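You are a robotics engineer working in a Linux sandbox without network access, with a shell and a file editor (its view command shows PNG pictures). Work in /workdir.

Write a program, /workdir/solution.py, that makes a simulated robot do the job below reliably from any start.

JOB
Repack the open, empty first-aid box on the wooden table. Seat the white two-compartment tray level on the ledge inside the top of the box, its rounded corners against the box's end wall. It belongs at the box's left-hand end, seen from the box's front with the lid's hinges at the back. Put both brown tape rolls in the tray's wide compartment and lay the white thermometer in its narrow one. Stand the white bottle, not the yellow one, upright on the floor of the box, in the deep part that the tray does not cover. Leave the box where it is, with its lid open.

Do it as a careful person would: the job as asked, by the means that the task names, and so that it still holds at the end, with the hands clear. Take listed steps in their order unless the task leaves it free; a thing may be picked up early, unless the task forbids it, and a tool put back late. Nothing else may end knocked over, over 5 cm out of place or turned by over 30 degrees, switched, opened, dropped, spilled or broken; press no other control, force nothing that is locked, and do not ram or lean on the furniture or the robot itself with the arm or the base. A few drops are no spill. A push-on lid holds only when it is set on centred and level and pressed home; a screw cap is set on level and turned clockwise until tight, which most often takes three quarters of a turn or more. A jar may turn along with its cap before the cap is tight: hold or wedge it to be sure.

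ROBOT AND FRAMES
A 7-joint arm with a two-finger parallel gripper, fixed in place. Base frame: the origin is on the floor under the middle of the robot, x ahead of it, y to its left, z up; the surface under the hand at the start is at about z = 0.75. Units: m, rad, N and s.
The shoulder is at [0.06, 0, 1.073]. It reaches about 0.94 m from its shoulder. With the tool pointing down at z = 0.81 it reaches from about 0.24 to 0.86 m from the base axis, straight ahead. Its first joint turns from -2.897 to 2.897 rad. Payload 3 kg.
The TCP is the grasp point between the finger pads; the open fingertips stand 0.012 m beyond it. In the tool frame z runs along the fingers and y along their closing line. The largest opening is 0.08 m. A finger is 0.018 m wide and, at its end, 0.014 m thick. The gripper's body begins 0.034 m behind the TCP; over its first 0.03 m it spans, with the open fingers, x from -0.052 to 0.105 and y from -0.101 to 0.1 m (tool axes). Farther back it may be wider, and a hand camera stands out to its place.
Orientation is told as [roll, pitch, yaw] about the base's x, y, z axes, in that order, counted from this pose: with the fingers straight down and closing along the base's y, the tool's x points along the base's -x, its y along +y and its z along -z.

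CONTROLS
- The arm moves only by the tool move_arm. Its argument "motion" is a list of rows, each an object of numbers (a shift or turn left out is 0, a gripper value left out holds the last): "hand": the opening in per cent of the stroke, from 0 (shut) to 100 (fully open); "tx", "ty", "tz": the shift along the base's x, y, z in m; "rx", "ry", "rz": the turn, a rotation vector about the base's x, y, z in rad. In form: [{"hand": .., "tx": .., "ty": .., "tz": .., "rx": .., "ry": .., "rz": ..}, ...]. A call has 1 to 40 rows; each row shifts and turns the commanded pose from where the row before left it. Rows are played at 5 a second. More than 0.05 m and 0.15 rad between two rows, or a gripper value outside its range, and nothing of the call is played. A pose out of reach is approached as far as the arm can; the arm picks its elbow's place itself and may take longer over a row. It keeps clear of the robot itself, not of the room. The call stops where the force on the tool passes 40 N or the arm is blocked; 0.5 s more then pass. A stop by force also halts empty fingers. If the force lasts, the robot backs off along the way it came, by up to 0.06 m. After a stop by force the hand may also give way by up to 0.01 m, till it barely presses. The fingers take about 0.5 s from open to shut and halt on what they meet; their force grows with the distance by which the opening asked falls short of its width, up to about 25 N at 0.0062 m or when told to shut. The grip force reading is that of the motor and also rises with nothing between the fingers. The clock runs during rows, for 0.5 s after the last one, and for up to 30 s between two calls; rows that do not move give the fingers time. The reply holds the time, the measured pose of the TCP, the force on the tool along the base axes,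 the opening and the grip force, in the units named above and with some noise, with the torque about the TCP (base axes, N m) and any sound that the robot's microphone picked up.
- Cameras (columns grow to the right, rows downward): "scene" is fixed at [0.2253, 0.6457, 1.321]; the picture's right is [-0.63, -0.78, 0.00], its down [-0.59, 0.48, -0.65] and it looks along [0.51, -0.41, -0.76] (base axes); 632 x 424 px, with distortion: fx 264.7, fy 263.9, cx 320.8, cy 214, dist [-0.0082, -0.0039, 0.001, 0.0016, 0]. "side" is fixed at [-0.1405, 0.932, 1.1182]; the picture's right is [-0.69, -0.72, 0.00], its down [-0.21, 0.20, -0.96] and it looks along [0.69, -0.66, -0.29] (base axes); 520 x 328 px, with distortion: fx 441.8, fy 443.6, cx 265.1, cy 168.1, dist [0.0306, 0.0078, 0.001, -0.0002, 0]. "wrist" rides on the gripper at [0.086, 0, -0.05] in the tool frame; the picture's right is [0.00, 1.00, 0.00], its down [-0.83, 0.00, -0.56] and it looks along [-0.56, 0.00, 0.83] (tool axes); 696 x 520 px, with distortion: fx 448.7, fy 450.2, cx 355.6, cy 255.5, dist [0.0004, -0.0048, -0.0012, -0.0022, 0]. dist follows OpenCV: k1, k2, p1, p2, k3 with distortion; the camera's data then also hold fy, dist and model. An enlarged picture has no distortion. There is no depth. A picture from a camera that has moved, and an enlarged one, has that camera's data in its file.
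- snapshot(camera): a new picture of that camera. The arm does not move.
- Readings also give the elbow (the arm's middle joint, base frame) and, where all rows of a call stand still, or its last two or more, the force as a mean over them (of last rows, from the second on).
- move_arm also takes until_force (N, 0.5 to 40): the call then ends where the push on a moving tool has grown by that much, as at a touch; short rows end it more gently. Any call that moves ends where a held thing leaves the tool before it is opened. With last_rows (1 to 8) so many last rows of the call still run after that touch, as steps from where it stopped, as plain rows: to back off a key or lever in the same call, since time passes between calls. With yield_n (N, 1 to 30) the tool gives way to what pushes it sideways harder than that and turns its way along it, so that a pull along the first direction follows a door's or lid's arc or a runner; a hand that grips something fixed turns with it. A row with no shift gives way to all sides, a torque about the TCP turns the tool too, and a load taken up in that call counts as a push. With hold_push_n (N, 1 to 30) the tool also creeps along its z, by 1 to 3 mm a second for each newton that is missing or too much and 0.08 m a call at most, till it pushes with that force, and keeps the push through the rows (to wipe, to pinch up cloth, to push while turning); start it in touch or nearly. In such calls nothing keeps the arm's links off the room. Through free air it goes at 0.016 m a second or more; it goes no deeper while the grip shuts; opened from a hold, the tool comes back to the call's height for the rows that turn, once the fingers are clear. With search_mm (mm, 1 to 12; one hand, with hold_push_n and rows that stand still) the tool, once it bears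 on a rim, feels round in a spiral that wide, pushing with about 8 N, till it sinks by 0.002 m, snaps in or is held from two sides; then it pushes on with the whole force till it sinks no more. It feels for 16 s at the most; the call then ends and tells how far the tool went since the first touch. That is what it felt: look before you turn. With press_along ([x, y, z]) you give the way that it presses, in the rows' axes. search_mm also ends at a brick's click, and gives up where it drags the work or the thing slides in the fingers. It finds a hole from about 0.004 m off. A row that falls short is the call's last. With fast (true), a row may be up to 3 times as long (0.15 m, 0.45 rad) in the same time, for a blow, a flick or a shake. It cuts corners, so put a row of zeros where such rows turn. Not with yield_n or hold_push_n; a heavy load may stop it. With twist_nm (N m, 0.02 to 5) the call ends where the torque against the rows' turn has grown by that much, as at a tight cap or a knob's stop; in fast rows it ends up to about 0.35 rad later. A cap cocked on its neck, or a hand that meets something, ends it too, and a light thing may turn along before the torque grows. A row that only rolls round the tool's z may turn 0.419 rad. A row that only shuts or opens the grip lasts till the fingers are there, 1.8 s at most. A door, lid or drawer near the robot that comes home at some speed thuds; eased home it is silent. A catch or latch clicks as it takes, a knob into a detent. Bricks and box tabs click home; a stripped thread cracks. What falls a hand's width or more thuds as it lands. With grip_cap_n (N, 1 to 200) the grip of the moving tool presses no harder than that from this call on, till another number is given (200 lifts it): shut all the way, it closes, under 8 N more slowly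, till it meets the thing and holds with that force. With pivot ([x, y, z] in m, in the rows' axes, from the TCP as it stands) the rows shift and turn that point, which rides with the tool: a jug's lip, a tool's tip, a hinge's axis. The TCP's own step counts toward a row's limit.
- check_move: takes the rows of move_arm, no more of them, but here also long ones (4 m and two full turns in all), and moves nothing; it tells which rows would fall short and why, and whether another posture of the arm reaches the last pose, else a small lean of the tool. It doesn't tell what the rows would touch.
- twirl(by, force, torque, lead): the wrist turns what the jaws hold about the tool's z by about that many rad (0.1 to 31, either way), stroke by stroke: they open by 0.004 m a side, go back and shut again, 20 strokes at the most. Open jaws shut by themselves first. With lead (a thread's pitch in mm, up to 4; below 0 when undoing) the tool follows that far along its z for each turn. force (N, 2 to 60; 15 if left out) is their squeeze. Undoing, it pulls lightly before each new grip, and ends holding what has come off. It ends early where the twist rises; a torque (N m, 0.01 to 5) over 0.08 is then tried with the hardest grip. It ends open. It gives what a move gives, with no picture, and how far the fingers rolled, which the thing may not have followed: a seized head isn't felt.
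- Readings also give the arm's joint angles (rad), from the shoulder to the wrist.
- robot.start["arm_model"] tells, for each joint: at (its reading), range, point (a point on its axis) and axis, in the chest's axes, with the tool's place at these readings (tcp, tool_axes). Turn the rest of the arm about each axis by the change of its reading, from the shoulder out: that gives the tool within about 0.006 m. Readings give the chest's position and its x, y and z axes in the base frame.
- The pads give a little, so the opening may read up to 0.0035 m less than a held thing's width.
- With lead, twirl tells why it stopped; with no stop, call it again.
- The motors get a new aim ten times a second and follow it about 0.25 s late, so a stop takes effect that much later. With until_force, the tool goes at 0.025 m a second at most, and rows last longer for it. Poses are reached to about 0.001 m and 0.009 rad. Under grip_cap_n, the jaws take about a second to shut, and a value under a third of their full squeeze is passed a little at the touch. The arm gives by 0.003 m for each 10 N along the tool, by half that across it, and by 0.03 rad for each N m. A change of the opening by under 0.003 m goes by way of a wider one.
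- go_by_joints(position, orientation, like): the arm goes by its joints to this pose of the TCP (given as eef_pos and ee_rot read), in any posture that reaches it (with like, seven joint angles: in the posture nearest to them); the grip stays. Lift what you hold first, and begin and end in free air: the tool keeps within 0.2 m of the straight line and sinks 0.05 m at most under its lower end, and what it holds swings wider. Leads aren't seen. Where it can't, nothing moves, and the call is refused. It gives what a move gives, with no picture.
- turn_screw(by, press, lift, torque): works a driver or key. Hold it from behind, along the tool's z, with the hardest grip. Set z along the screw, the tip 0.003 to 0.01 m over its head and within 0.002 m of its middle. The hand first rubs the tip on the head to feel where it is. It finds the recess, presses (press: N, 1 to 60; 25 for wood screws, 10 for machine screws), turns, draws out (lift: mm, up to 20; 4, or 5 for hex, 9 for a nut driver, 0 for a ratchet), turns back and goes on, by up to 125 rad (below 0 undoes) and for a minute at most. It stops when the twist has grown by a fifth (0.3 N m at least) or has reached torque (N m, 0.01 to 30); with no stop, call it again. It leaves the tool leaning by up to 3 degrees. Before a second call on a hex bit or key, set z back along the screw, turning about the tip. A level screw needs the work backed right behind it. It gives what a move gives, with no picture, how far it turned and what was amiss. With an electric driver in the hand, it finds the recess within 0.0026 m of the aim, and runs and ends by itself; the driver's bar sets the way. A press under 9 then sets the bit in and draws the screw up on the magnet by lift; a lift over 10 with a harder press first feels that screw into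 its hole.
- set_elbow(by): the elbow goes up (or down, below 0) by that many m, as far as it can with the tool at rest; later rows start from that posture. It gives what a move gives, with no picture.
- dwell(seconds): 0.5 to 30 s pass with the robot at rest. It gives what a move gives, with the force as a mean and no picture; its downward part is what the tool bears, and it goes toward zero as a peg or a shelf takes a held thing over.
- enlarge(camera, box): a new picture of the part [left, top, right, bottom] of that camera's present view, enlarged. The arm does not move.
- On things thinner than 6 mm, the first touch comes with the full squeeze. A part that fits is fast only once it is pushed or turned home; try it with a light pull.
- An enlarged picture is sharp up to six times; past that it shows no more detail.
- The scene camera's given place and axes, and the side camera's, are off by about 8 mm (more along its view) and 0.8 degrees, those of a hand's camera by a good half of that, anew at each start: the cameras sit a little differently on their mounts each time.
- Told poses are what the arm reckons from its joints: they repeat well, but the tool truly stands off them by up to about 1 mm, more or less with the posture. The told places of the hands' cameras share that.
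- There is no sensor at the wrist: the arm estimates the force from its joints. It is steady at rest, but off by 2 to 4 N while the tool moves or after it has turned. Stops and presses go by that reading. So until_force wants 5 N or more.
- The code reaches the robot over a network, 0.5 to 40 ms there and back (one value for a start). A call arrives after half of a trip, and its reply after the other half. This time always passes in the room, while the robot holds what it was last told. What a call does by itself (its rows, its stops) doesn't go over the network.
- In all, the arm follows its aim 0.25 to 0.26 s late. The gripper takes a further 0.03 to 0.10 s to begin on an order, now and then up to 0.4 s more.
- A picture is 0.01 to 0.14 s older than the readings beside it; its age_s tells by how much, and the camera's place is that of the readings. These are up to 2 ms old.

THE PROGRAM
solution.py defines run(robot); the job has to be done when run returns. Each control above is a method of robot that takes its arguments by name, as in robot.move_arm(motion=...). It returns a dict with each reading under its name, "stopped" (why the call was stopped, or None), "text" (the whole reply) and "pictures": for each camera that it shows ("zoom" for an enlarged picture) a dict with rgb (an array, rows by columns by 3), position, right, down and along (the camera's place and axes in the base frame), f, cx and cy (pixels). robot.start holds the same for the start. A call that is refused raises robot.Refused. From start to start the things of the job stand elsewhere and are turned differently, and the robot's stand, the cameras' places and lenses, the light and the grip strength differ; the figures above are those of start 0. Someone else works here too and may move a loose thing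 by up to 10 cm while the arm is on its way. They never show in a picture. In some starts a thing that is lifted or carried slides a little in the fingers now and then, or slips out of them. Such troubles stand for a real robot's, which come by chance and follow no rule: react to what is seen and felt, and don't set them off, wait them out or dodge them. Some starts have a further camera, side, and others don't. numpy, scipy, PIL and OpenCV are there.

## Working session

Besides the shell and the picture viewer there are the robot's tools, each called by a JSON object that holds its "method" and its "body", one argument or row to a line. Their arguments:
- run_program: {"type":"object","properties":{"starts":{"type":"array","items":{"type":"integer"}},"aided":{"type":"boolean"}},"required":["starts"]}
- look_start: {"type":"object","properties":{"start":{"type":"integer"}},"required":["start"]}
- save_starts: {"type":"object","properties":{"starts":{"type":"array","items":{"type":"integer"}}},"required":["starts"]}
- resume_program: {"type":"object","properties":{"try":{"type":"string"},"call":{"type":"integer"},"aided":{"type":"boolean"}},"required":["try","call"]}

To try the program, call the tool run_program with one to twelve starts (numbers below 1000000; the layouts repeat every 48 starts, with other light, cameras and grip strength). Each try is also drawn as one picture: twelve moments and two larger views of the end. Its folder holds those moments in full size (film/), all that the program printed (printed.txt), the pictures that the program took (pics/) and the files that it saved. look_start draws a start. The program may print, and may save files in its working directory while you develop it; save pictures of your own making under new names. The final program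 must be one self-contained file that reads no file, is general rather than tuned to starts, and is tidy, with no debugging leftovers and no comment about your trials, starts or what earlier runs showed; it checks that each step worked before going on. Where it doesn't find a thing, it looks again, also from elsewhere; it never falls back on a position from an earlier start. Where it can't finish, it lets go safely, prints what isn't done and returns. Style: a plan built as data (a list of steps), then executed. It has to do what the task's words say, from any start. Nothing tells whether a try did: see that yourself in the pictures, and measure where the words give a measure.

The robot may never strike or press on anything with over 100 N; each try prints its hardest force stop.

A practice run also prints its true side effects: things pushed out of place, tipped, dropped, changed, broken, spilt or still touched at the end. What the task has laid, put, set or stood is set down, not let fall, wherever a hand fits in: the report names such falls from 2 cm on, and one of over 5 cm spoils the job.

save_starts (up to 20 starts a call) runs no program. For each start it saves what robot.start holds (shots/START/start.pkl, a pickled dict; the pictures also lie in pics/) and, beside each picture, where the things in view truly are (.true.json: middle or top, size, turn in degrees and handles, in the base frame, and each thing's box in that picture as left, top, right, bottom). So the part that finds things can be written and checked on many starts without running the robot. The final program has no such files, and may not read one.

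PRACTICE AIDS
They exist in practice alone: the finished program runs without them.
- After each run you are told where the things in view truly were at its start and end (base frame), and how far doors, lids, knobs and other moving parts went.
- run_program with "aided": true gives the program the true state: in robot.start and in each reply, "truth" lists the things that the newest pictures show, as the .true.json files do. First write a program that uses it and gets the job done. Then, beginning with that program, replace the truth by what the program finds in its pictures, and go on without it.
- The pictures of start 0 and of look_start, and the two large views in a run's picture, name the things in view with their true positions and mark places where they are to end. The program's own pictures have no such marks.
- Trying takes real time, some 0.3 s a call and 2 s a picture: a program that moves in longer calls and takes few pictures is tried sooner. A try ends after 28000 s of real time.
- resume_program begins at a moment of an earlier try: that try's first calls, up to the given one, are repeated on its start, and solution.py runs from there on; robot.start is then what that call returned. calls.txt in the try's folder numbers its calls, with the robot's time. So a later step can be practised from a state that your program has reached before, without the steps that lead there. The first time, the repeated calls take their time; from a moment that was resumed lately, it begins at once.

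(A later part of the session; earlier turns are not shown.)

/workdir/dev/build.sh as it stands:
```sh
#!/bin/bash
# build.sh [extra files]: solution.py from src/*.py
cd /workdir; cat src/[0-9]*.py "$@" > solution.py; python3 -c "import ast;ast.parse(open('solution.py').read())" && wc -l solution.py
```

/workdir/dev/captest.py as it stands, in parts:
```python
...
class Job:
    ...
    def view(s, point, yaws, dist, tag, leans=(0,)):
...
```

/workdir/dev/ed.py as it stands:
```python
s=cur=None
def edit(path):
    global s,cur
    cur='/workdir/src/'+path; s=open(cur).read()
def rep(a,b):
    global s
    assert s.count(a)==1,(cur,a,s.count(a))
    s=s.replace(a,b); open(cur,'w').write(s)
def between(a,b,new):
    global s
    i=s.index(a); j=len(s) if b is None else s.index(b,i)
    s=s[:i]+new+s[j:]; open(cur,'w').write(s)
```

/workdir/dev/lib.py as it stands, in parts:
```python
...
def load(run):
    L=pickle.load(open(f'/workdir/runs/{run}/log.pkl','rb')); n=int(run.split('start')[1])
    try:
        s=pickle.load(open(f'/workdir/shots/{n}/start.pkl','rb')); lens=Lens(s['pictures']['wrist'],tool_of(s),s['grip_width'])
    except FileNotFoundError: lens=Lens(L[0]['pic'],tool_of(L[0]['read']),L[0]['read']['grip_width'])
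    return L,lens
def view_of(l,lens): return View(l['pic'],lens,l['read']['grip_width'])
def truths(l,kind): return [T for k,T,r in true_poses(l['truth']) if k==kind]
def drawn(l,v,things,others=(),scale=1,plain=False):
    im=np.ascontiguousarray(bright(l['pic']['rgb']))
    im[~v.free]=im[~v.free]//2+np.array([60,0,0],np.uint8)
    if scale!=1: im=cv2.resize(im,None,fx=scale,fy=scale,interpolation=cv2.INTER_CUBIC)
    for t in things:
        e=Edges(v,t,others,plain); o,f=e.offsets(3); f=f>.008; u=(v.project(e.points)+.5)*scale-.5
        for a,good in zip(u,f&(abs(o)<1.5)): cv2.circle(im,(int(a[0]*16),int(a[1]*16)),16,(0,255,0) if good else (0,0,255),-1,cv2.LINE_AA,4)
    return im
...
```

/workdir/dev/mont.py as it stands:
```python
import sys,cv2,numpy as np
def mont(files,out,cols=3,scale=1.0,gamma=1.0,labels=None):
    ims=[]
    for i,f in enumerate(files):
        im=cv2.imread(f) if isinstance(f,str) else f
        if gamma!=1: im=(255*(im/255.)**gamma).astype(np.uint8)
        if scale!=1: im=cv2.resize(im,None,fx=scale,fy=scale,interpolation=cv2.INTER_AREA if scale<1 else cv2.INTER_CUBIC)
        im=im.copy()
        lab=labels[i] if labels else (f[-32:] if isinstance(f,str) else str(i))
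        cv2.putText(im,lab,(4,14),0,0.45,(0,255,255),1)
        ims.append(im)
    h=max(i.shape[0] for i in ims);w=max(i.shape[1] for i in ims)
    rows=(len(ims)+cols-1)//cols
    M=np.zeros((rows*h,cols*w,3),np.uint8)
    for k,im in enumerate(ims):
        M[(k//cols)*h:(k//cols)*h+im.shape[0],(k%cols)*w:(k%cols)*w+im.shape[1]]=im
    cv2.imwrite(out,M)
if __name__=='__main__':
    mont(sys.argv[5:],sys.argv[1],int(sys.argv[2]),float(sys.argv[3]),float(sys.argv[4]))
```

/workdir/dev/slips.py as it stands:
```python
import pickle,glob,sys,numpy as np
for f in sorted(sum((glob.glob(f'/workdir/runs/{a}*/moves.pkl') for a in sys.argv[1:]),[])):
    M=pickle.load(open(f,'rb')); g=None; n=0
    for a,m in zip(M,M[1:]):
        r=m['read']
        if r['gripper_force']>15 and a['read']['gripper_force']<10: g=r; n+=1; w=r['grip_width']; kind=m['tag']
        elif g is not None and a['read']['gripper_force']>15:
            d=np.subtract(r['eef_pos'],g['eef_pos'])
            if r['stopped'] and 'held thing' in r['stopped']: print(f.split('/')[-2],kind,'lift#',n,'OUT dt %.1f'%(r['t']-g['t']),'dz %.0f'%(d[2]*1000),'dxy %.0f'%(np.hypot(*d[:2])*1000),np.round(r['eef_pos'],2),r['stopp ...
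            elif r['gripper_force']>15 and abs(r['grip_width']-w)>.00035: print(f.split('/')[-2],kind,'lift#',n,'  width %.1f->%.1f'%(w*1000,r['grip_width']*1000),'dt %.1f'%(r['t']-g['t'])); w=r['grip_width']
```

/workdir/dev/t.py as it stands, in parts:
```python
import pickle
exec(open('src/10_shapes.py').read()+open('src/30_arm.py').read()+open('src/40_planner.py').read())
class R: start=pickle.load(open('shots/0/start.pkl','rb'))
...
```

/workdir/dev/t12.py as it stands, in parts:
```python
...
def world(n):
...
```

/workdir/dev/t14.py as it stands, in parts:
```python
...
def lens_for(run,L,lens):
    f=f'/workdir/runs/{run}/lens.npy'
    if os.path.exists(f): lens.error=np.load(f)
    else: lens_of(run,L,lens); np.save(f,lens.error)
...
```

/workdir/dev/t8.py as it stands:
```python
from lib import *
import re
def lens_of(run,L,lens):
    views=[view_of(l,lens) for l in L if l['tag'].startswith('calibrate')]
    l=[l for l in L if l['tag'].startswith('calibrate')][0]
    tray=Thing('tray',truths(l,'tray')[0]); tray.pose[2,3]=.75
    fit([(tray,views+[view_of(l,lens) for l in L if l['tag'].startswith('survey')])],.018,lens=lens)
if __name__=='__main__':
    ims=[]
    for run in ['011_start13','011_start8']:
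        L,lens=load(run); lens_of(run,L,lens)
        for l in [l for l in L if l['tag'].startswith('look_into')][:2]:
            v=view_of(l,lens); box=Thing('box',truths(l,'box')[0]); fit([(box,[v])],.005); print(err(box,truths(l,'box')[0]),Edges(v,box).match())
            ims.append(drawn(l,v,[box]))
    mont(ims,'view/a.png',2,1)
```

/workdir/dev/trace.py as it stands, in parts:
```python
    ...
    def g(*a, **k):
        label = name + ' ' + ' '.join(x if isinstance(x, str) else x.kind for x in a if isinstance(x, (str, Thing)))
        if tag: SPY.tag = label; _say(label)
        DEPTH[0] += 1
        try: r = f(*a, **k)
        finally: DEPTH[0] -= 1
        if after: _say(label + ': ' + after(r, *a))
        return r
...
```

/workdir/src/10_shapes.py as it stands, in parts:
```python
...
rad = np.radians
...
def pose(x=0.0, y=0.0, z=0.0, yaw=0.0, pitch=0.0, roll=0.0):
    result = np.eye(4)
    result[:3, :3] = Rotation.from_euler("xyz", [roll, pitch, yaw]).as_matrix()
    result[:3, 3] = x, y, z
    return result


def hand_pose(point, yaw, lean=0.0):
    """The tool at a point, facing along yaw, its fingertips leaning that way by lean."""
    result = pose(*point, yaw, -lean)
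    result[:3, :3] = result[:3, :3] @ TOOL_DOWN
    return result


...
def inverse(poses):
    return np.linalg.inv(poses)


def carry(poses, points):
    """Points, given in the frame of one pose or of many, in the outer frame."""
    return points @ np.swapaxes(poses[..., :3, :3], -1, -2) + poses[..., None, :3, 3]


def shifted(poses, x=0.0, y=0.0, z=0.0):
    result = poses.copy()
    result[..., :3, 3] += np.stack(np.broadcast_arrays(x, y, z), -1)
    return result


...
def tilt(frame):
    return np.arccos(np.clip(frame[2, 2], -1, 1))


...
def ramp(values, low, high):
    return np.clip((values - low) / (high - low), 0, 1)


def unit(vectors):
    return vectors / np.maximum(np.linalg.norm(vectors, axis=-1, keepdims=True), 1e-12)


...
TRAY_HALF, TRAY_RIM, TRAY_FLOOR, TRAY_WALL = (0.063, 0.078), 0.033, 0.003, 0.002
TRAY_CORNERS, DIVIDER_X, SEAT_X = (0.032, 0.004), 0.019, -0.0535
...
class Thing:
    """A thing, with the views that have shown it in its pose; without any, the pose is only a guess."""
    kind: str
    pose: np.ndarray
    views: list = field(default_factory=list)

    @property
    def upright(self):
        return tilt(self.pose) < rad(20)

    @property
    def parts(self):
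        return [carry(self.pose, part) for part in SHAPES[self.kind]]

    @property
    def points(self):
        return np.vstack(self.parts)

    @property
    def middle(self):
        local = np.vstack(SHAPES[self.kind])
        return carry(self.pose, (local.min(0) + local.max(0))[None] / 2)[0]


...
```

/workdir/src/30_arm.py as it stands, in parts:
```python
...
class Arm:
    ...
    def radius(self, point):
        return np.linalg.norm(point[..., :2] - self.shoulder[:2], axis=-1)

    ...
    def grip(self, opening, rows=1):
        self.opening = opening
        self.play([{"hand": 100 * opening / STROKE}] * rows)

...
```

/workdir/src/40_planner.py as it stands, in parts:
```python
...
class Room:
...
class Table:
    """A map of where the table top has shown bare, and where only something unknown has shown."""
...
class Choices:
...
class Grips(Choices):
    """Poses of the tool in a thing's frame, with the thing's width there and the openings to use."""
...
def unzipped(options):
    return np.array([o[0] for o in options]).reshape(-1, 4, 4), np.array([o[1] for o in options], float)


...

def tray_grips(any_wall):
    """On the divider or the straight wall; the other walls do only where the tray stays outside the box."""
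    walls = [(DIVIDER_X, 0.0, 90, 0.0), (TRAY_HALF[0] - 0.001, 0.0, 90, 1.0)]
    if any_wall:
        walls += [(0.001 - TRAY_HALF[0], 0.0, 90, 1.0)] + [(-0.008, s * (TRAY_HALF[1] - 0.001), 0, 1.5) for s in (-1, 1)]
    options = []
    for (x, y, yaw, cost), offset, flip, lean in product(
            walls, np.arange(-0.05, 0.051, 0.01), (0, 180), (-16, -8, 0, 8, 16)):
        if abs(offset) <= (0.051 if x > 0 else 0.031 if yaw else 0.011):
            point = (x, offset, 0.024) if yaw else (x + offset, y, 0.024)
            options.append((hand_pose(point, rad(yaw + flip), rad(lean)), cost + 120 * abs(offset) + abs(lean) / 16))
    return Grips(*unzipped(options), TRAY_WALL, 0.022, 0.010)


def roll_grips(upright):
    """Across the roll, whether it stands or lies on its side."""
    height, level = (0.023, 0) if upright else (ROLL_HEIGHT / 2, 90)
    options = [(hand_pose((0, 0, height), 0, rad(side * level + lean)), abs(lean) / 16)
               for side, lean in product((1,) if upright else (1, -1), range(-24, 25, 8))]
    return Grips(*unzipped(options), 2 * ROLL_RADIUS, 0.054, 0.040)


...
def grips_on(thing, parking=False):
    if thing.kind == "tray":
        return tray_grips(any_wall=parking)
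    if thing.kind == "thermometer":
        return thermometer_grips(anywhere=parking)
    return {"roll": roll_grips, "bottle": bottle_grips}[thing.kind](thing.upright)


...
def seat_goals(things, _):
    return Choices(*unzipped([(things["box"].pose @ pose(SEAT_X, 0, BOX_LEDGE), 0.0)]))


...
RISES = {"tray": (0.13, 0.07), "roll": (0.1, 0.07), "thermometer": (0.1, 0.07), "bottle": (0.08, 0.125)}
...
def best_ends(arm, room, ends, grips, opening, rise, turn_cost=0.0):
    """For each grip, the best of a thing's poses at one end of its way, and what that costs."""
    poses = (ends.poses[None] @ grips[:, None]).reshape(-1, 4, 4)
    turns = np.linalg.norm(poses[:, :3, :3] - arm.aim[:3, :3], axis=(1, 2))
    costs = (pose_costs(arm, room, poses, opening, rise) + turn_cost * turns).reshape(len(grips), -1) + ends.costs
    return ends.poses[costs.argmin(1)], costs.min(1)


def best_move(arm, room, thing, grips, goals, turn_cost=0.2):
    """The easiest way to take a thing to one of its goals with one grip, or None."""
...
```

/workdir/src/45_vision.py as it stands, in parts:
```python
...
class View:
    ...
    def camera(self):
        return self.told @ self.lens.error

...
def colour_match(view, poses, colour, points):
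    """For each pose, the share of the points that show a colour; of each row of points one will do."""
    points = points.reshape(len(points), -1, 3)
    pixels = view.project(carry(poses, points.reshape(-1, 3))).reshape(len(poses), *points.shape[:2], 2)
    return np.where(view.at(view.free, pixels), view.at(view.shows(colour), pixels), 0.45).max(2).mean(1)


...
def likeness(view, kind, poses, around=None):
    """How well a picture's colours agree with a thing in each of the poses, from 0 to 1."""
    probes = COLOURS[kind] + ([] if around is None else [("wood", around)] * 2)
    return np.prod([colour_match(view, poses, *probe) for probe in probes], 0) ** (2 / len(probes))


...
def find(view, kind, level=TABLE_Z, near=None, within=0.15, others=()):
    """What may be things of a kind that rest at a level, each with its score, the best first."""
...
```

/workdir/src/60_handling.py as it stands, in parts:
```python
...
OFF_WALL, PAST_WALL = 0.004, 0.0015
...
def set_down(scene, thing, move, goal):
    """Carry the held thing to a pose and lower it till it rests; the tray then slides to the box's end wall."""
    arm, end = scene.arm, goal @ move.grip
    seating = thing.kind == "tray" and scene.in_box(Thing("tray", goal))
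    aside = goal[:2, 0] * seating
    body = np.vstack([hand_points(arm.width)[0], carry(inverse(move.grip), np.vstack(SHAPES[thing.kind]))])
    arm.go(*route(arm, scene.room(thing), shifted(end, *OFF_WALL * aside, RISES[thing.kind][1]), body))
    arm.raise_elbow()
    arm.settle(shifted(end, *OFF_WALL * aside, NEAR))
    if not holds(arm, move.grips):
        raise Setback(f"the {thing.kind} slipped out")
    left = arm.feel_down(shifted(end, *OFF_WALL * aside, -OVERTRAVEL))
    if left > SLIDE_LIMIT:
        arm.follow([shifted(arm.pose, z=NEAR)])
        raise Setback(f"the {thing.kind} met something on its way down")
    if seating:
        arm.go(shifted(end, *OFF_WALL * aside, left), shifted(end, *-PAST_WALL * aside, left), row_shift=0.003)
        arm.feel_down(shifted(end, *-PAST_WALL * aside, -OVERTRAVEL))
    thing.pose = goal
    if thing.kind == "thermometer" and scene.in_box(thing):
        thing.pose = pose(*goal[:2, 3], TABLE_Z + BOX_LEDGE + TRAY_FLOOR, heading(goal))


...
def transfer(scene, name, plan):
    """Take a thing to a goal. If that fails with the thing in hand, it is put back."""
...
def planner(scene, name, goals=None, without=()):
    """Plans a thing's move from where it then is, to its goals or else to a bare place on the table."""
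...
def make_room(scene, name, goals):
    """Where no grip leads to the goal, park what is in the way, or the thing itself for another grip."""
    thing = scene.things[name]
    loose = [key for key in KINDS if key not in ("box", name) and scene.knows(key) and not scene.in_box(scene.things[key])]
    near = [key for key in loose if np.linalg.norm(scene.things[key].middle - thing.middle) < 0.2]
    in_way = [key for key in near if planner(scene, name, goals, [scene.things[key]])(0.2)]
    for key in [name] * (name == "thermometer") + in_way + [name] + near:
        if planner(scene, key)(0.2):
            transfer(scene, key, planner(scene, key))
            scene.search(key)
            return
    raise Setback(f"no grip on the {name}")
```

```bash
cd /workdir/dev && python3 - <<'PYEOF'
from ed import *
import ed
ed.edit('45_vision.py')
ed.rep('''    return np.prod([colour_match(view, poses, *probe) for probe in probes], 0) ** (2 / len(probes))
''','''    shares = [colour_match(view, poses, *probe) for probe in probes]
    if kind == "bottle":
        end_on = abs(np.sum(poses[:, :3, 2] * unit(view.camera[:3, 3] - poses[:, :3, 3]), 1))
        shares[1] = np.maximum(shares[1], 0.8 * ramp(end_on, 0.85, 0.95))
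    return np.prod(shares, 0) ** (2 / len(probes))
''')
PYEOF
time python3 t14.py bottle 016_start6 016_start9 017
```

```text
false 016_start6 0 0.5
false 016_start6 1 0.47
false 016_start6 6 0.41
false 016_start6 11 0.42
false 016_start9 5 0.5
false 017_start18 7 0.42
false 017_start20 2 0.46
false 017_start22 0 0.57
false 017_start22 1 0.51
false 017_start25 2 0.44
47 [36.4 42.6 57.5 66.  73.5]
017_start25 23 16 0.0 0.8 0.54 0.66 0.74
017_start25 3 56 0.25 1.0 0.78 0.33 0.84
017_start20 3 53 0.34 0.94 0.67 0.5 0.89
016_start6 44 28 0.42 0.64 0.61 0.74 0.65
017_start18 20 25 0.42 0.77 0.61 0.73 0.72
017_start25 22 31 0.43 0.54 0.64 0.71 0.75
017_start25 21 20 0.46 0.8 0.59 0.78 0.79
017_start18 19 20 0.5 0.8 0.57 0.88 0.85
016_start6 43 32 0.51 0.41 0.63 0.79 0.79
017_start21 19 14 0.52 0.8 0.75 0.79 0.87
017_start24 5 48 0.55 0.76 0.68 0.7 0.92
016_start6 6 56 0.56 1.0 0.82 0.68 0.87
016_start9 36 21 0.59 0.8 0.81 0.75 0.77
017_start25 17 29 0.61 0.47 0.63 0.86 0.81
real	2m34.763s
user	2m36.491s
sys	0m0.972s
```

```bash
cd /workdir && cat > dev/t15.py <<'PYEOF'
from t14 import *
kind=sys.argv[1]; ims=[];labs=[]
for spec in sys.argv[3:]:
    run,idx=spec.split(':'); L,lens=load(run); lens_for(run,L,lens)
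    for i in map(int,idx.split(',')):
        l=L[i]; v=view_of(l,lens); f=find(v,kind)[:3]
        print(run,i,[(round(float(s),2),(t.middle*100).round(1).tolist(),round(np.degrees(tilt(t.pose)))) for s,t in f],[(T[:3,3]*100).round(1).tolist() for T in truths(l,kind)])
        ims.append(drawn(l,v,[t for s,t in f[:2]])); labs.append(f'{run} {i}')
mont(ims,sys.argv[2],3,.66,1,labs)
PYEOF
cd dev && python3 t15.py bottle ../view/a.png 017_start25:23,3 017_start22:0,1 016_start6:0 016_start9:5
```

```text
017_start25 23 [(0.19, [24.8, 57.2, 80.8], 0), (0.19, [24.8, 57.1, 80.8], 0), (0.15, [22.1, 63.0, 80.8], 0)] [[26.1, 65.3, 75.0]]
017_start25 3 [(0.25, [71.3, 48.5, 80.8], 0), (0.25, [71.3, 48.5, 80.8], 0), (0.2, [50.9, 79.4, 77.1], 90)] [[71.4, 48.4, 75.0]]
017_start22 0 [(0.8, [31.2, 46.5, 80.8], 0), (0.57, [32.3, 50.1, 77.1], 90), (0.57, [32.3, 50.1, 77.1], 90)] [[31.2, 46.4, 75.0]]
017_start22 1 [(0.77, [31.2, 46.5, 80.8], 0), (0.51, [34.0, 49.1, 77.1], 90), (0.47, [33.7, 49.4, 77.1], 90)] [[31.2, 46.4, 75.0]]
016_start6 0 [(0.65, [37.3, 47.3, 80.8], 0), (0.65, [37.3, 47.3, 80.8], 0), (0.5, [40.1, 49.8, 77.1], 90)] [[37.4, 47.5, 75.0]]
016_start9 5 [(0.88, [38.1, 7.3, 80.8], 0), (0.5, [37.4, 3.7, 77.1], 90), (0.48, [37.4, 3.7, 77.1], 90)] [[38.0, 7.2, 75.0]]
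```

View /workdir/view/a.png

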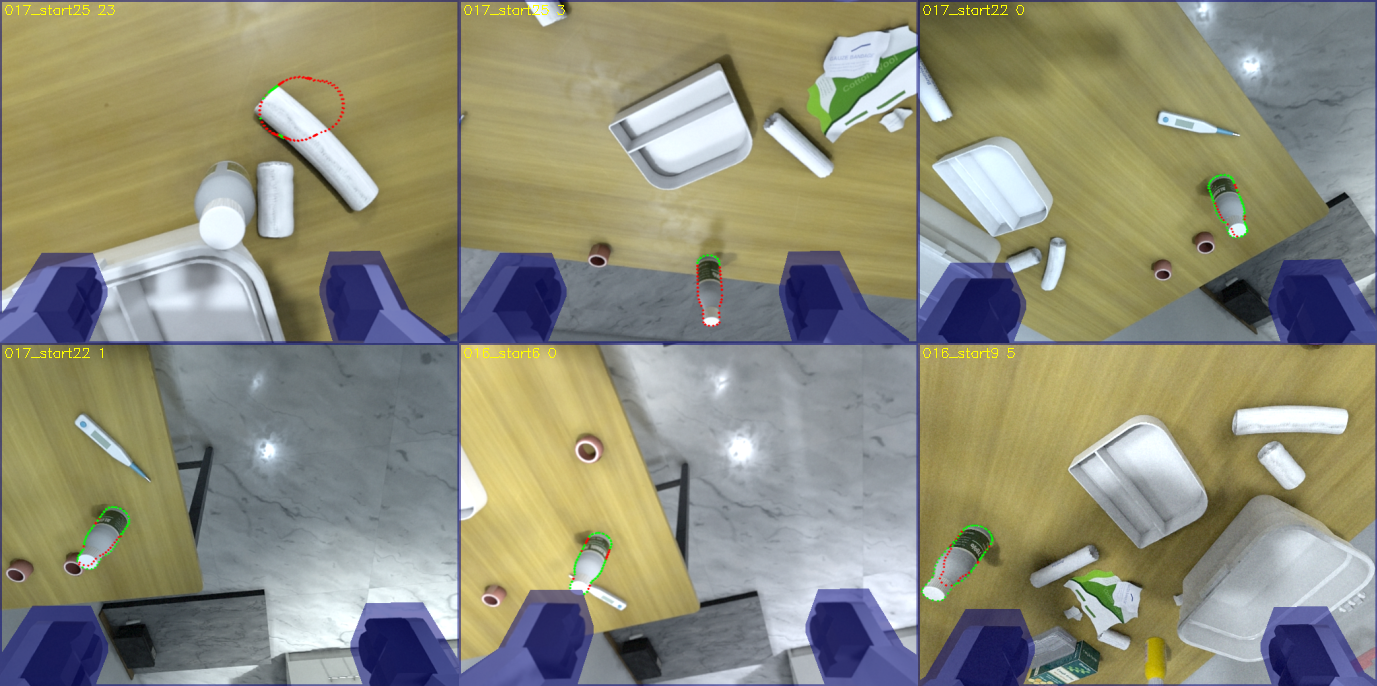

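```bash
cd /workdir/runs && for d in 016_* 017_*; do echo -n "$d: "; grep -B1 "take tray" $d/notes.txt | grep best_move | sed 's/.*grip//; s/goal.*//' | tr '\n' '|'; echo; done; cd ../dev; python3 slips.py 008 009 011 012 013 016 | head -60
```

```text
016_start10:  [19.  0. 24.] z [ 0.  0. -1.] |
016_start11:  [19.  0. 24.] z [ 0.   0.1 -1. ] |
016_start12:  [19.  0. 24.] z [ 0.   0.1 -1. ] | [19.  0. 24.] z [ 0.   0.1 -1. ] |
016_start14:  [62.  0. 24.] z [ 0.  0. -1.] |
016_start16:  [19.  0. 24.] z [ 0.   0.3 -1. ] |
016_start17:  [19.  0. 24.] z [ 0.  0. -1.] |
016_start19:  [ 19. -20.  24.] z [ 0.   0.1 -1. ] | [19.  0. 24.] z [ 0.   0.3 -1. ] |
016_start5:  [19.  0. 24.] z [ 0.   0.1 -1. ] |
016_start51:  [19.  0. 24.] z [ 0.   0.1 -1. ] |
016_start6:  [19.  0. 24.] z [ 0.   0.1 -1. ] |
016_start7:  [19.  0. 24.] z [ 0.  0. -1.] |
016_start9:  [19.  0. 24.] z [ 0.  0. -1.] |
017_start18:  [19.  0. 24.] z [ 0.  0. -1.] |
017_start20:  [19.  0. 24.] z [ 0.  0. -1.] |
017_start21:  [19.  0. 24.] z [ 0.   0.3 -1. ] |
017_start22:  [ 19. -50.  24.] z [ 0.   0.1 -1. ] |
017_start24:  [19.  0. 24.] z [ 0.  0. -1.] |
017_start25:  [19.  0. 24.] z [ 0.   0.3 -1. ] |
008_start1 roll0 down lift# 2   width 35.2->34.4 dt 3.5
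008_start13 roll0 down lift# 2   width 35.0->34.3 dt 6.2
008_start13 thermometer down lift# 4 OUT dt 2.1 dz 100 dxy 1 [0.17 0.42 0.87] row 5: 
008_start15 bottle down lift# 5   width 24.8->0.0 dt 1.4
008_start3 bottle down lift# 5   width 24.6->25.2 dt 1.3
008_start6 roll1 down lift# 3   width 34.7->34.0 dt 7.2
011_start1 take roll lift# 3   width 35.2->34.8 dt 4.6
011_start1 take thermometer lift# 4   width 19.2->0.0 dt 1.5
011_start1 take thermometer lift# 4 OUT dt 2.2 dz 99 dxy 1 [0.3  0.46 0.86] row 1: 
011_start13 take roll lift# 5   width 34.7->34.3 dt 5.5
011_start15 take thermometer lift# 4 OUT dt 6.3 dz 146 dxy 204 [0.59 0.28 0.91] row 22:
013_start3 take tray lift# 1 OUT dt 2.1 dz 122 dxy 0 [0.59 0.22 0.9 ] row 7: 
016_start6 take tray lift# 1   width 2.4->2.0 dt 1.9
016_start6 take roll lift# 3   width 34.7->34.0 dt 1.5
016_start6 take bottle lift# 5 OUT dt 8.1 dz 128 dxy 522 [0.8  0.18 0.98] row 18:
```

```bash
cd /workdir/dev && cat t12.py; ls ../shots | tr '\n' ' '
```

```text
from lib import *
import json
class R: pass
def world(n):
    r=R(); r.start=pickle.load(open(f'/workdir/shots/{n}/start.pkl','rb')); arm=Arm(r); things={}
    seen=[]
    for f in glob.glob(f'/workdir/shots/{n}/pics/*.true.json'):
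        for k,T,_ in true_poses(json.load(open(f))):
            if not any(k==a and apart(T,B)<.005 for a,B in seen): seen.append((k,T))
    for k,T in seen:
        T[2,3]=.75
        things[k if k!='roll' else 'second roll' if 'first roll' in things else 'first roll']=Thing(k,T,[1])
    return arm,things
def packed(things):
    things['tray'].pose=things['box'].pose@pose(SEAT_X,0,BOX_LEDGE)
    for k,y in (('first roll',.018),('second roll',-.036)): things[k]=Thing('roll',things['tray'].pose@pose(WIDE_X,y,TRAY_FLOOR),[1])
if __name__=='__main__':
  for n in (3,19):
    arm,things=world(n); packed(things); th=things['thermometer']; room=Room([t for t in things.values() if t is not th],Table())
    G=thermometer_grips(); goals=thermometer_goals(things,th)
    _,c1=best_ends(arm,room,Choices(th.pose[None],np.zeros(1)),G.poses,G.opening,.1)
    e,c2=best_ends(arm,room,goals,G.poses,G.release,.07)
    print(n,th.middle,np.degrees(heading(th.pose)))
    for g,a,b,E in zip(G.poses[:28],c1,c2,e): print('  ',g[0,3],g[0,0].round(),np.degrees(np.arcsin(g[0,2])).round(),a.round(1),b.round(1),E[2,3].round(3),np.degrees([heading(E),tilt(E)]).round(),arm.slack((th.pose@g)[None]))
0 1 10 11 12 13 14 15 16 17 18 19 2 20 21 22 23 24 25 26 27 28 29 3 30 31 32 33 34 35 4 5 6 7 8 9 
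```

```bash
cd /workdir/dev && cat > t16.py <<'PYEOF'
from t12 import *
for n in range(36):
    arm,things=world(n)
    if 'tray' not in things or 'box' not in things: print(n,'missing'); continue
    th=things['tray']; room=Room([t for t in things.values() if t is not th],Table())
    G=tray_grips(False); goals=seat_goals(things,th)
    _,c1=best_ends(arm,room,Choices(th.pose[None],np.zeros(1)),G.poses,G.opening,.13)
    e,c2=best_ends(arm,room,goals,G.poses,G.release,.07)
    m=best_move(arm,room,th,G,goals)
    cen=abs(G.poses[:,1,3])<.001
    print(n,'best',None if m is None else (m.grip[:3,3]*1000).round(), 'central ok start',np.isfinite(c1[cen]).sum(),'goal',np.isfinite(c2[cen]).sum(),'both',np.isfinite((c1+c2)[cen]).sum(),'r tray %.2f seat %.2f'%(arm.radius(th.middle),arm.radius(goals.poses[0,:3,3])))
PYEOF
python3 t16.py
```

```text
0 best [19.  0. 24.] central ok start 12 goal 12 both 4 r tray 0.51 seat 0.77
1 best [19.  0. 24.] central ok start 10 goal 12 both 4 r tray 0.52 seat 0.77
2 best [19.  0. 24.] central ok start 12 goal 12 both 5 r tray 0.57 seat 0.77
3 best [19.  0. 24.] central ok start 10 goal 13 both 6 r tray 0.55 seat 0.76
4 best [19.  0. 24.] central ok start 15 goal 10 both 5 r tray 0.59 seat 0.80
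5 best [19.  0. 24.] central ok start 12 goal 12 both 4 r tray 0.60 seat 0.77
6 best [19.  0. 24.] central ok start 16 goal 8 both 4 r tray 0.59 seat 0.82
7 best [19.  0. 24.] central ok start 12 goal 12 both 4 r tray 0.55 seat 0.77
8 best None central ok start 0 goal 11 both 0 r tray 0.61 seat 0.79
9 best [19.  0. 24.] central ok start 20 goal 12 both 12 r tray 0.57 seat 0.77
10 best [19.  0. 24.] central ok start 5 goal 12 both 2 r tray 0.56 seat 0.77
11 best [19.  0. 24.] central ok start 20 goal 11 both 11 r tray 0.60 seat 0.79
12 best [19.  0. 24.] central ok start 12 goal 12 both 10 r tray 0.53 seat 0.77
13 best [19.  0. 24.] central ok start 16 goal 4 both 2 r tray 0.62 seat 0.84
14 best [62.  0. 24.] central ok start 12 goal 10 both 8 r tray 0.53 seat 0.80
15 best [19.  0. 24.] central ok start 10 goal 12 both 3 r tray 0.47 seat 0.76
16 best [19.  0. 24.] central ok start 18 goal 4 both 2 r tray 0.61 seat 0.84
17 best [19.  0. 24.] central ok start 12 goal 10 both 2 r tray 0.58 seat 0.80
18 best [62.  0. 24.] central ok start 16 goal 10 both 6 r tray 0.60 seat 0.80
19 best [ 19. -20.  24.] central ok start 1 goal 6 both 1 r tray 0.63 seat 0.84
20 best [19.  0. 24.] central ok start 20 goal 12 both 12 r tray 0.72 seat 0.74
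21 best [19.  0. 24.] central ok start 15 goal 8 both 7 r tray 0.60 seat 0.83
22 best [ 19. -50.  24.] central ok start 0 goal 12 both 0 r tray 0.57 seat 0.76
23 missing
24 best [19.  0. 24.] central ok start 16 goal 11 both 7 r tray 0.55 seat 0.79
25 best [19.  0. 24.] central ok start 12 goal 3 both 1 r tray 0.73 seat 0.79
26 best [19.  0. 24.] central ok start 20 goal 3 both 3 r tray 0.71 seat 0.79
27 best [19.  0. 24.] central ok start 6 goal 9 both 4 r tray 0.55 seat 0.81
28 best [19.  0. 24.] central ok start 8 goal 12 both 8 r tray 0.44 seat 0.76
29 best [19.  0. 24.] central ok start 14 goal 12 both 10 r tray 0.50 seat 0.76
30 best [62.  0. 24.] central ok start 7 goal 12 both 3 r tray 0.61 seat 0.77
31 best [19.  0. 24.] central ok start 7 goal 13 both 5 r tray 0.55 seat 0.76
32 best [19.  0. 24.] central ok start 8 goal 6 both 2 r tray 0.60 seat 0.84
33 best None central ok start 0 goal 10 both 0 r tray 0.61 seat 0.80
34 best [19.  0. 24.] central ok start 6 goal 12 both 3 r tray 0.56 seat 0.77
35 best None central ok start 0 goal 6 both 0 r tray 0.65 seat 0.84
```

```bash
cd /workdir/dev && cat > t17.py <<'PYEOF'
from t12 import *
for n in (8,19,22,33,35):
    arm,things=world(n); th=things['tray']
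    print(n,{k:(carry(inverse(th.pose),t.middle[None])[0,:2]*100).round().tolist() for k,t in things.items() if t is not th})
    room=Room([t for t in things.values() if t is not th],Table())
    G=tray_grips(True)
    _,c1=best_ends(arm,room,Choices(th.pose[None],np.zeros(1)),G.poses,G.opening,.13)
    print('  ',sorted({tuple((g[:2,3]*1000).round().astype(int).tolist()) for g in G.poses[np.isfinite(c1)]}))
    for k,t in things.items():
        if k not in('tray','box'):
            r2=Room([x for x in things.values() if x not in (t,th)],Table()); m=best_move(arm,r2,th,tray_grips(False),seat_goals(things,th))
            if m is not None and abs(m.grip[1,3])<.001: print('   without',k)
PYEOF
python3 t17.py; python3 - <<'PYEOF'
import sys; sys.path.append('/workdir/dev')
import cv2
from mont import mont
ims=[cv2.imread(f'/workdir/shots/{n}/pics/000_scene.png') for n in (8,19,22,33,35)]
mont(ims,'/workdir/view/a.png',3,.75,1,['8','19','22','33','35'])
PYEOF
```

```text
8 {'box': [20.0, -4.0], 'first roll': [-10.0, 36.0], 'second roll': [-15.0, 13.0], 'thermometer': [-18.0, 23.0], 'bottle': [-21.0, -8.0]}
   [(-62, -30), (-62, -20), (-62, -10), (-62, 0), (-62, 10), (-62, 20), (-62, 30), (-18, -77), (-18, 77), (-8, -77), (-8, 77), (2, -77), (2, 77)]
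19 {'box': [20.0, 7.0], 'first roll': [-14.0, 32.0], 'second roll': [-30.0, 5.0], 'thermometer': [-40.0, 23.0], 'bottle': [-34.0, 11.0]}
   [(-62, -30), (-62, -20), (-62, -10), (-62, 0), (-62, 10), (-62, 20), (-62, 30), (-18, -77), (-18, 77), (-8, -77), (-8, 77), (2, -77), (2, 77), (19, -50), (19, -40), (19, -30), (19, -20), (19, -10), (19, 0)]
22 {'box': [19.0, 5.0], 'first roll': [-18.0, 29.0], 'second roll': [-28.0, 24.0], 'thermometer': [-34.0, 2.0], 'bottle': [-34.0, 14.0]}
   [(-62, -30), (-62, -20), (-62, -10), (-62, 0), (-62, 10), (-62, 20), (-62, 30), (-18, -77), (-18, 77), (-8, -77), (-8, 77), (2, -77), (2, 77), (19, -50)]
33 {'box': [20.0, 1.0], 'first roll': [-3.0, 25.0], 'second roll': [-30.0, 8.0], 'thermometer': [-38.0, 15.0], 'bottle': [-17.0, -18.0]}
   [(-62, -30), (-62, -20), (-62, -10), (-62, 0), (-62, 10), (-62, 20), (-62, 30), (-18, -77), (-18, 77), (-8, -77), (-8, 77), (2, -77), (2, 77)]
35 {'box': [20.0, -8.0], 'first roll': [2.0, 31.0], 'second roll': [-27.0, 1.0], 'thermometer': [-11.0, 21.0], 'bottle': [-32.0, -5.0]}
   [(-62, -30), (-62, -20), (-62, -10), (-62, 0), (-62, 10), (-62, 20), (-62, 30), (-18, -77), (-18, 77), (-8, -77), (-8, 77), (2, -77), (2, 77), (19, 30), (19, 40), (19, 50)]
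```

View /workdir/view/a.png

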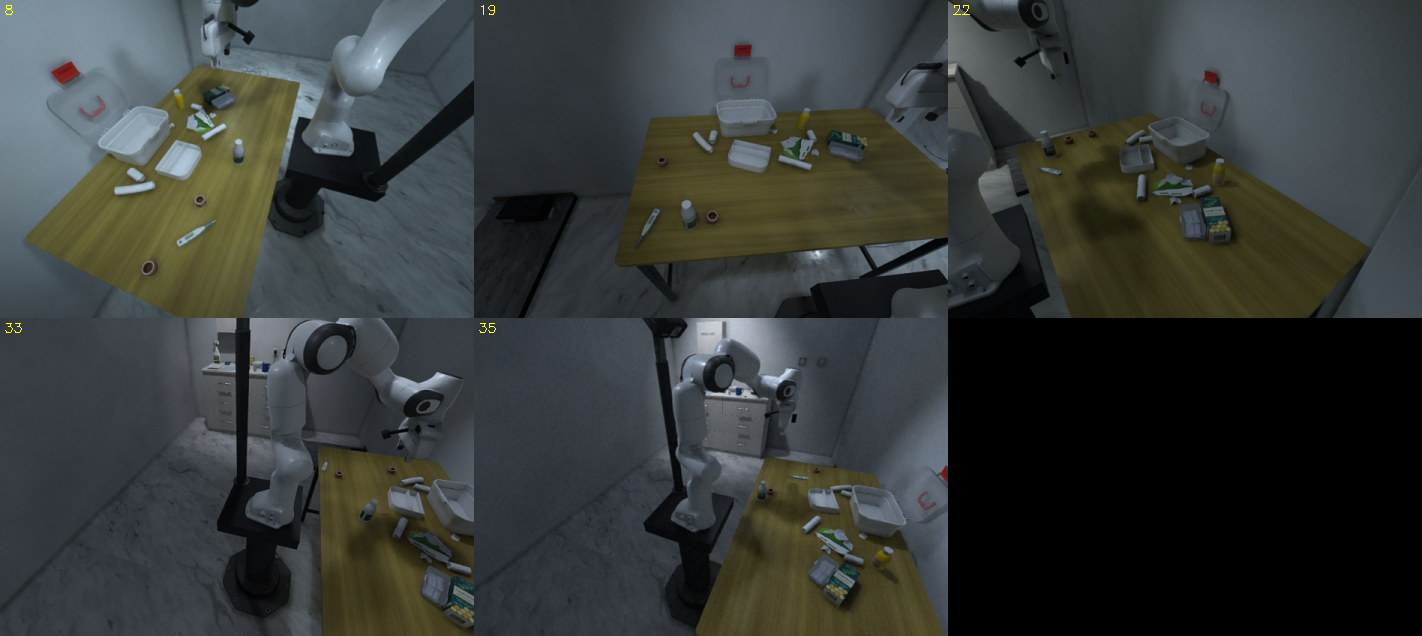

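```bash
cd /workdir/dev && python3 - <<'PYEOF'
import ed
ed.edit('40_planner.py')
ed.between('def tray_grips(any_wall):','def roll_grips','''def tray_grips(any_wall, off_centre):
    """In line with its middle, so that it hangs level; only two walls will do inside the box."""
    walls = [(DIVIDER_X, 0.0, 90, 0.0), (TRAY_HALF[0] - 0.001, 0.0, 90, 1.0)]
    if off_centre:
        walls += [(x, y, yaw, cost + 200 * abs(y)) for x, _, yaw, cost in walls for y in (-0.03, -0.015, 0.015, 0.03)]
    if any_wall:
        walls += [(0.001 - TRAY_HALF[0], 0.0, 90, 1.0)] + [(0.003, s * (TRAY_HALF[1] - 0.001), 0, 1.5) for s in (-1, 1)]
    options = [(hand_pose((x, y, 0.024), rad(yaw + flip), rad(lean)), cost + abs(lean) / 16)
               for (x, y, yaw, cost), flip, lean in product(walls, (0, 180), range(-24, 25, 4))]
    return Grips(*unzipped(options), TRAY_WALL, 0.022, 0.010)


''')
ed.rep('tray_grips(any_wall=parking)','tray_grips(any_wall=parking, off_centre=thing.parked)')
ed.edit('10_shapes.py')
ed.rep('''    views: list = field(default_factory=list)
''','''    views: list = field(default_factory=list)
    parked: bool = False
''')
ed.edit('60_handling.py')
ed.rep('''            transfer(scene, key, planner(scene, key))
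''','''            transfer(scene, key, planner(scene, key))
            scene.things[key].parked = True
''')
ed.rep('''shifted(end, *OFF_WALL * aside, RISES[thing.kind][1]), body))''','''shifted(end, *OFF_WALL * aside, RISES[thing.kind][1]), body, 0.028))''')
PYEOF
sed -i 's/tray_grips(False)/tray_grips(False,False)/' t16.py; python3 t16.py | awk '{printf "%s ", $0; if (NR%2==0) print ""}' | sed 's/central ok//g; s/r tray//g; s/best//g'; cat spy.py
```

```text
0  [19.  0. 24.]  start 28 goal 31 both 7  0.51 seat 0.77 1  [19.  0. 24.]  start 27 goal 31 both 9  0.52 seat 0.77 
2  [19.  0. 24.]  start 30 goal 31 both 11  0.57 seat 0.77 3  [19.  0. 24.]  start 23 goal 33 both 16  0.55 seat 0.76 
4  [19.  0. 24.]  start 36 goal 26 both 13  0.59 seat 0.80 5  [19.  0. 24.]  start 34 goal 31 both 13  0.60 seat 0.77 
6  [19.  0. 24.]  start 38 goal 22 both 8  0.59 seat 0.82 7  [19.  0. 24.]  start 32 goal 31 both 11  0.55 seat 0.77 
8  None  start 0 goal 28 both 0  0.61 seat 0.79 9  [19.  0. 24.]  start 49 goal 31 both 28  0.57 seat 0.77 
10  [19.  0. 24.]  start 13 goal 31 both 4  0.56 seat 0.77 11  [19.  0. 24.]  start 52 goal 28 both 28  0.60 seat 0.79 
12  [19.  0. 24.]  start 32 goal 31 both 28  0.53 seat 0.77 13  [19.  0. 24.]  start 40 goal 14 both 7  0.62 seat 0.84 
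14  [19.  0. 24.]  start 32 goal 26 both 20  0.53 seat 0.80 15  [19.  0. 24.]  start 26 goal 32 both 7  0.47 seat 0.76 
16  [19.  0. 24.]  start 44 goal 16 both 8  0.61 seat 0.84 17  [19.  0. 24.]  start 31 goal 26 both 6  0.58 seat 0.80 
18  [19.  0. 24.]  start 36 goal 26 both 10  0.60 seat 0.80 19  [19.  0. 24.]  start 4 goal 18 both 4  0.63 seat 0.84 
20  [19.  0. 24.]  start 40 goal 30 both 22  0.72 seat 0.74 21  [19.  0. 24.]  start 34 goal 22 both 18  0.60 seat 0.83 
22  None  start 0 goal 32 both 0  0.57 seat 0.76 23 missing 
24  [19.  0. 24.]  start 41 goal 28 both 17  0.55 seat 0.79 25  [19.  0. 24.]  start 29 goal 9 both 2  0.73 seat 0.79 
26  [19.  0. 24.]  start 40 goal 9 both 5  0.71 seat 0.79 27  [19.  0. 24.]  start 16 goal 25 both 12  0.55 seat 0.81 
28  [19.  0. 24.]  start 24 goal 32 both 24  0.44 seat 0.76 29  [19.  0. 24.]  start 32 goal 32 both 24  0.50 seat 0.76 
30  [62.  0. 24.]  start 18 goal 31 both 8  0.61 seat 0.77 31  [19.  0. 24.]  start 19 goal 33 both 13  0.55 seat 0.76 
32  [19.  0. 24.]  start 20 goal 18 both 8  0.60 seat 0.84 33  None  start 0 goal 26 both 0  0.61 seat 0.80 
34  [19.  0. 24.]  start 16 goal 31 both 6  0.56 seat 0.77 35  None  start 0 goal 18 both 0  0.65 seat 0.84 
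import pickle, time
import numpy as np
from scipy.spatial.transform import Rotation as Rot

KIND = {'lift-out tray': ('tray', .0165), 'plaster tape roll': ('roll', .0125), 'digital thermometer': ('thermometer', .0055),
        'alcohol bottle': ('bottle', .0565)}


def true_poses(truth):
    """list of (kind, pose4x4, raw)"""
    if isinstance(truth, dict):
        truth = truth['things']
    out = []
    for t in truth or []:
        T = np.eye(4)
        if t['name'] in KIND:
            k, h = KIND[t['name']]
            T[:3, :3] = Rot.from_euler('z', t.get('yaw', 0), degrees=True).as_matrix()
            T[:3, 3] = np.array(t['centre']) - [0, 0, h]
            out.append((k, T, t))
        elif t['name'] == 'first-aid box ledge':
            T[:3, :3] = Rot.from_euler('z', t['yaw'], degrees=True).as_matrix()
            T[:3, 3] = np.array(t['top']) + T[:3, 0] * .055 - [0, 0, .064]
            out.append(('box', T, t))
    return out


class Spy:
    """logs calls, pictures and truth"""

    def __init__(s, robot):
        s.r = robot; s.start = robot.start; s.Refused = robot.Refused
        s.log = []; s.tag = ''; s.read = robot.start; s.truth = robot.start.get('truth'); s.calls = 0
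        s.moves = []

    def __getattr__(s, name):
        f = getattr(s.r, name)

        def call(**k):
            r = f(**k); s.calls += 1
            if r.get('truth'): s.truth = r['truth']
            if 'eef_pos' in r:
                s.read = r
                s.moves.append(dict(call=s.calls, tag=s.tag, name=name, read={a: b for a, b in r.items() if a not in ('pictures',)}))
                if r.get('stopped') or 'sound' in r['text'].lower() or 'out of reach' in r['text']:
                    print(f'   [call {s.calls} t={r["t"]:.1f}] stopped={r.get("stopped")} force={r["contact_force"]}',
                          [l for l in r['text'].split('\n') if 'sound' in l.lower() or 'reach' in l or 'heard' in l])
            for cam, p in (r.get('pictures') or {}).items():
                s.log.append(dict(tag=s.tag, call=s.calls, cam=cam, pic=p, truth=r.get('truth'),
                                  read={a: b for a, b in s.read.items() if a not in ('pictures', 'truth', 'text')}))
            return r
        return call

    def save(s):
        pickle.dump(s.log, open('log.pkl', 'wb'))
        pickle.dump(s.moves, open('moves.pkl', 'wb'))
```

```bash
cd /workdir && echo "dict(steps=[0], events={'tray': ('drop', 0.1, 1.0)})" > dev/chaos.txt && dev/build.sh dev/trace.py dev/chaos.py
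```

```text
1652 solution.py
```

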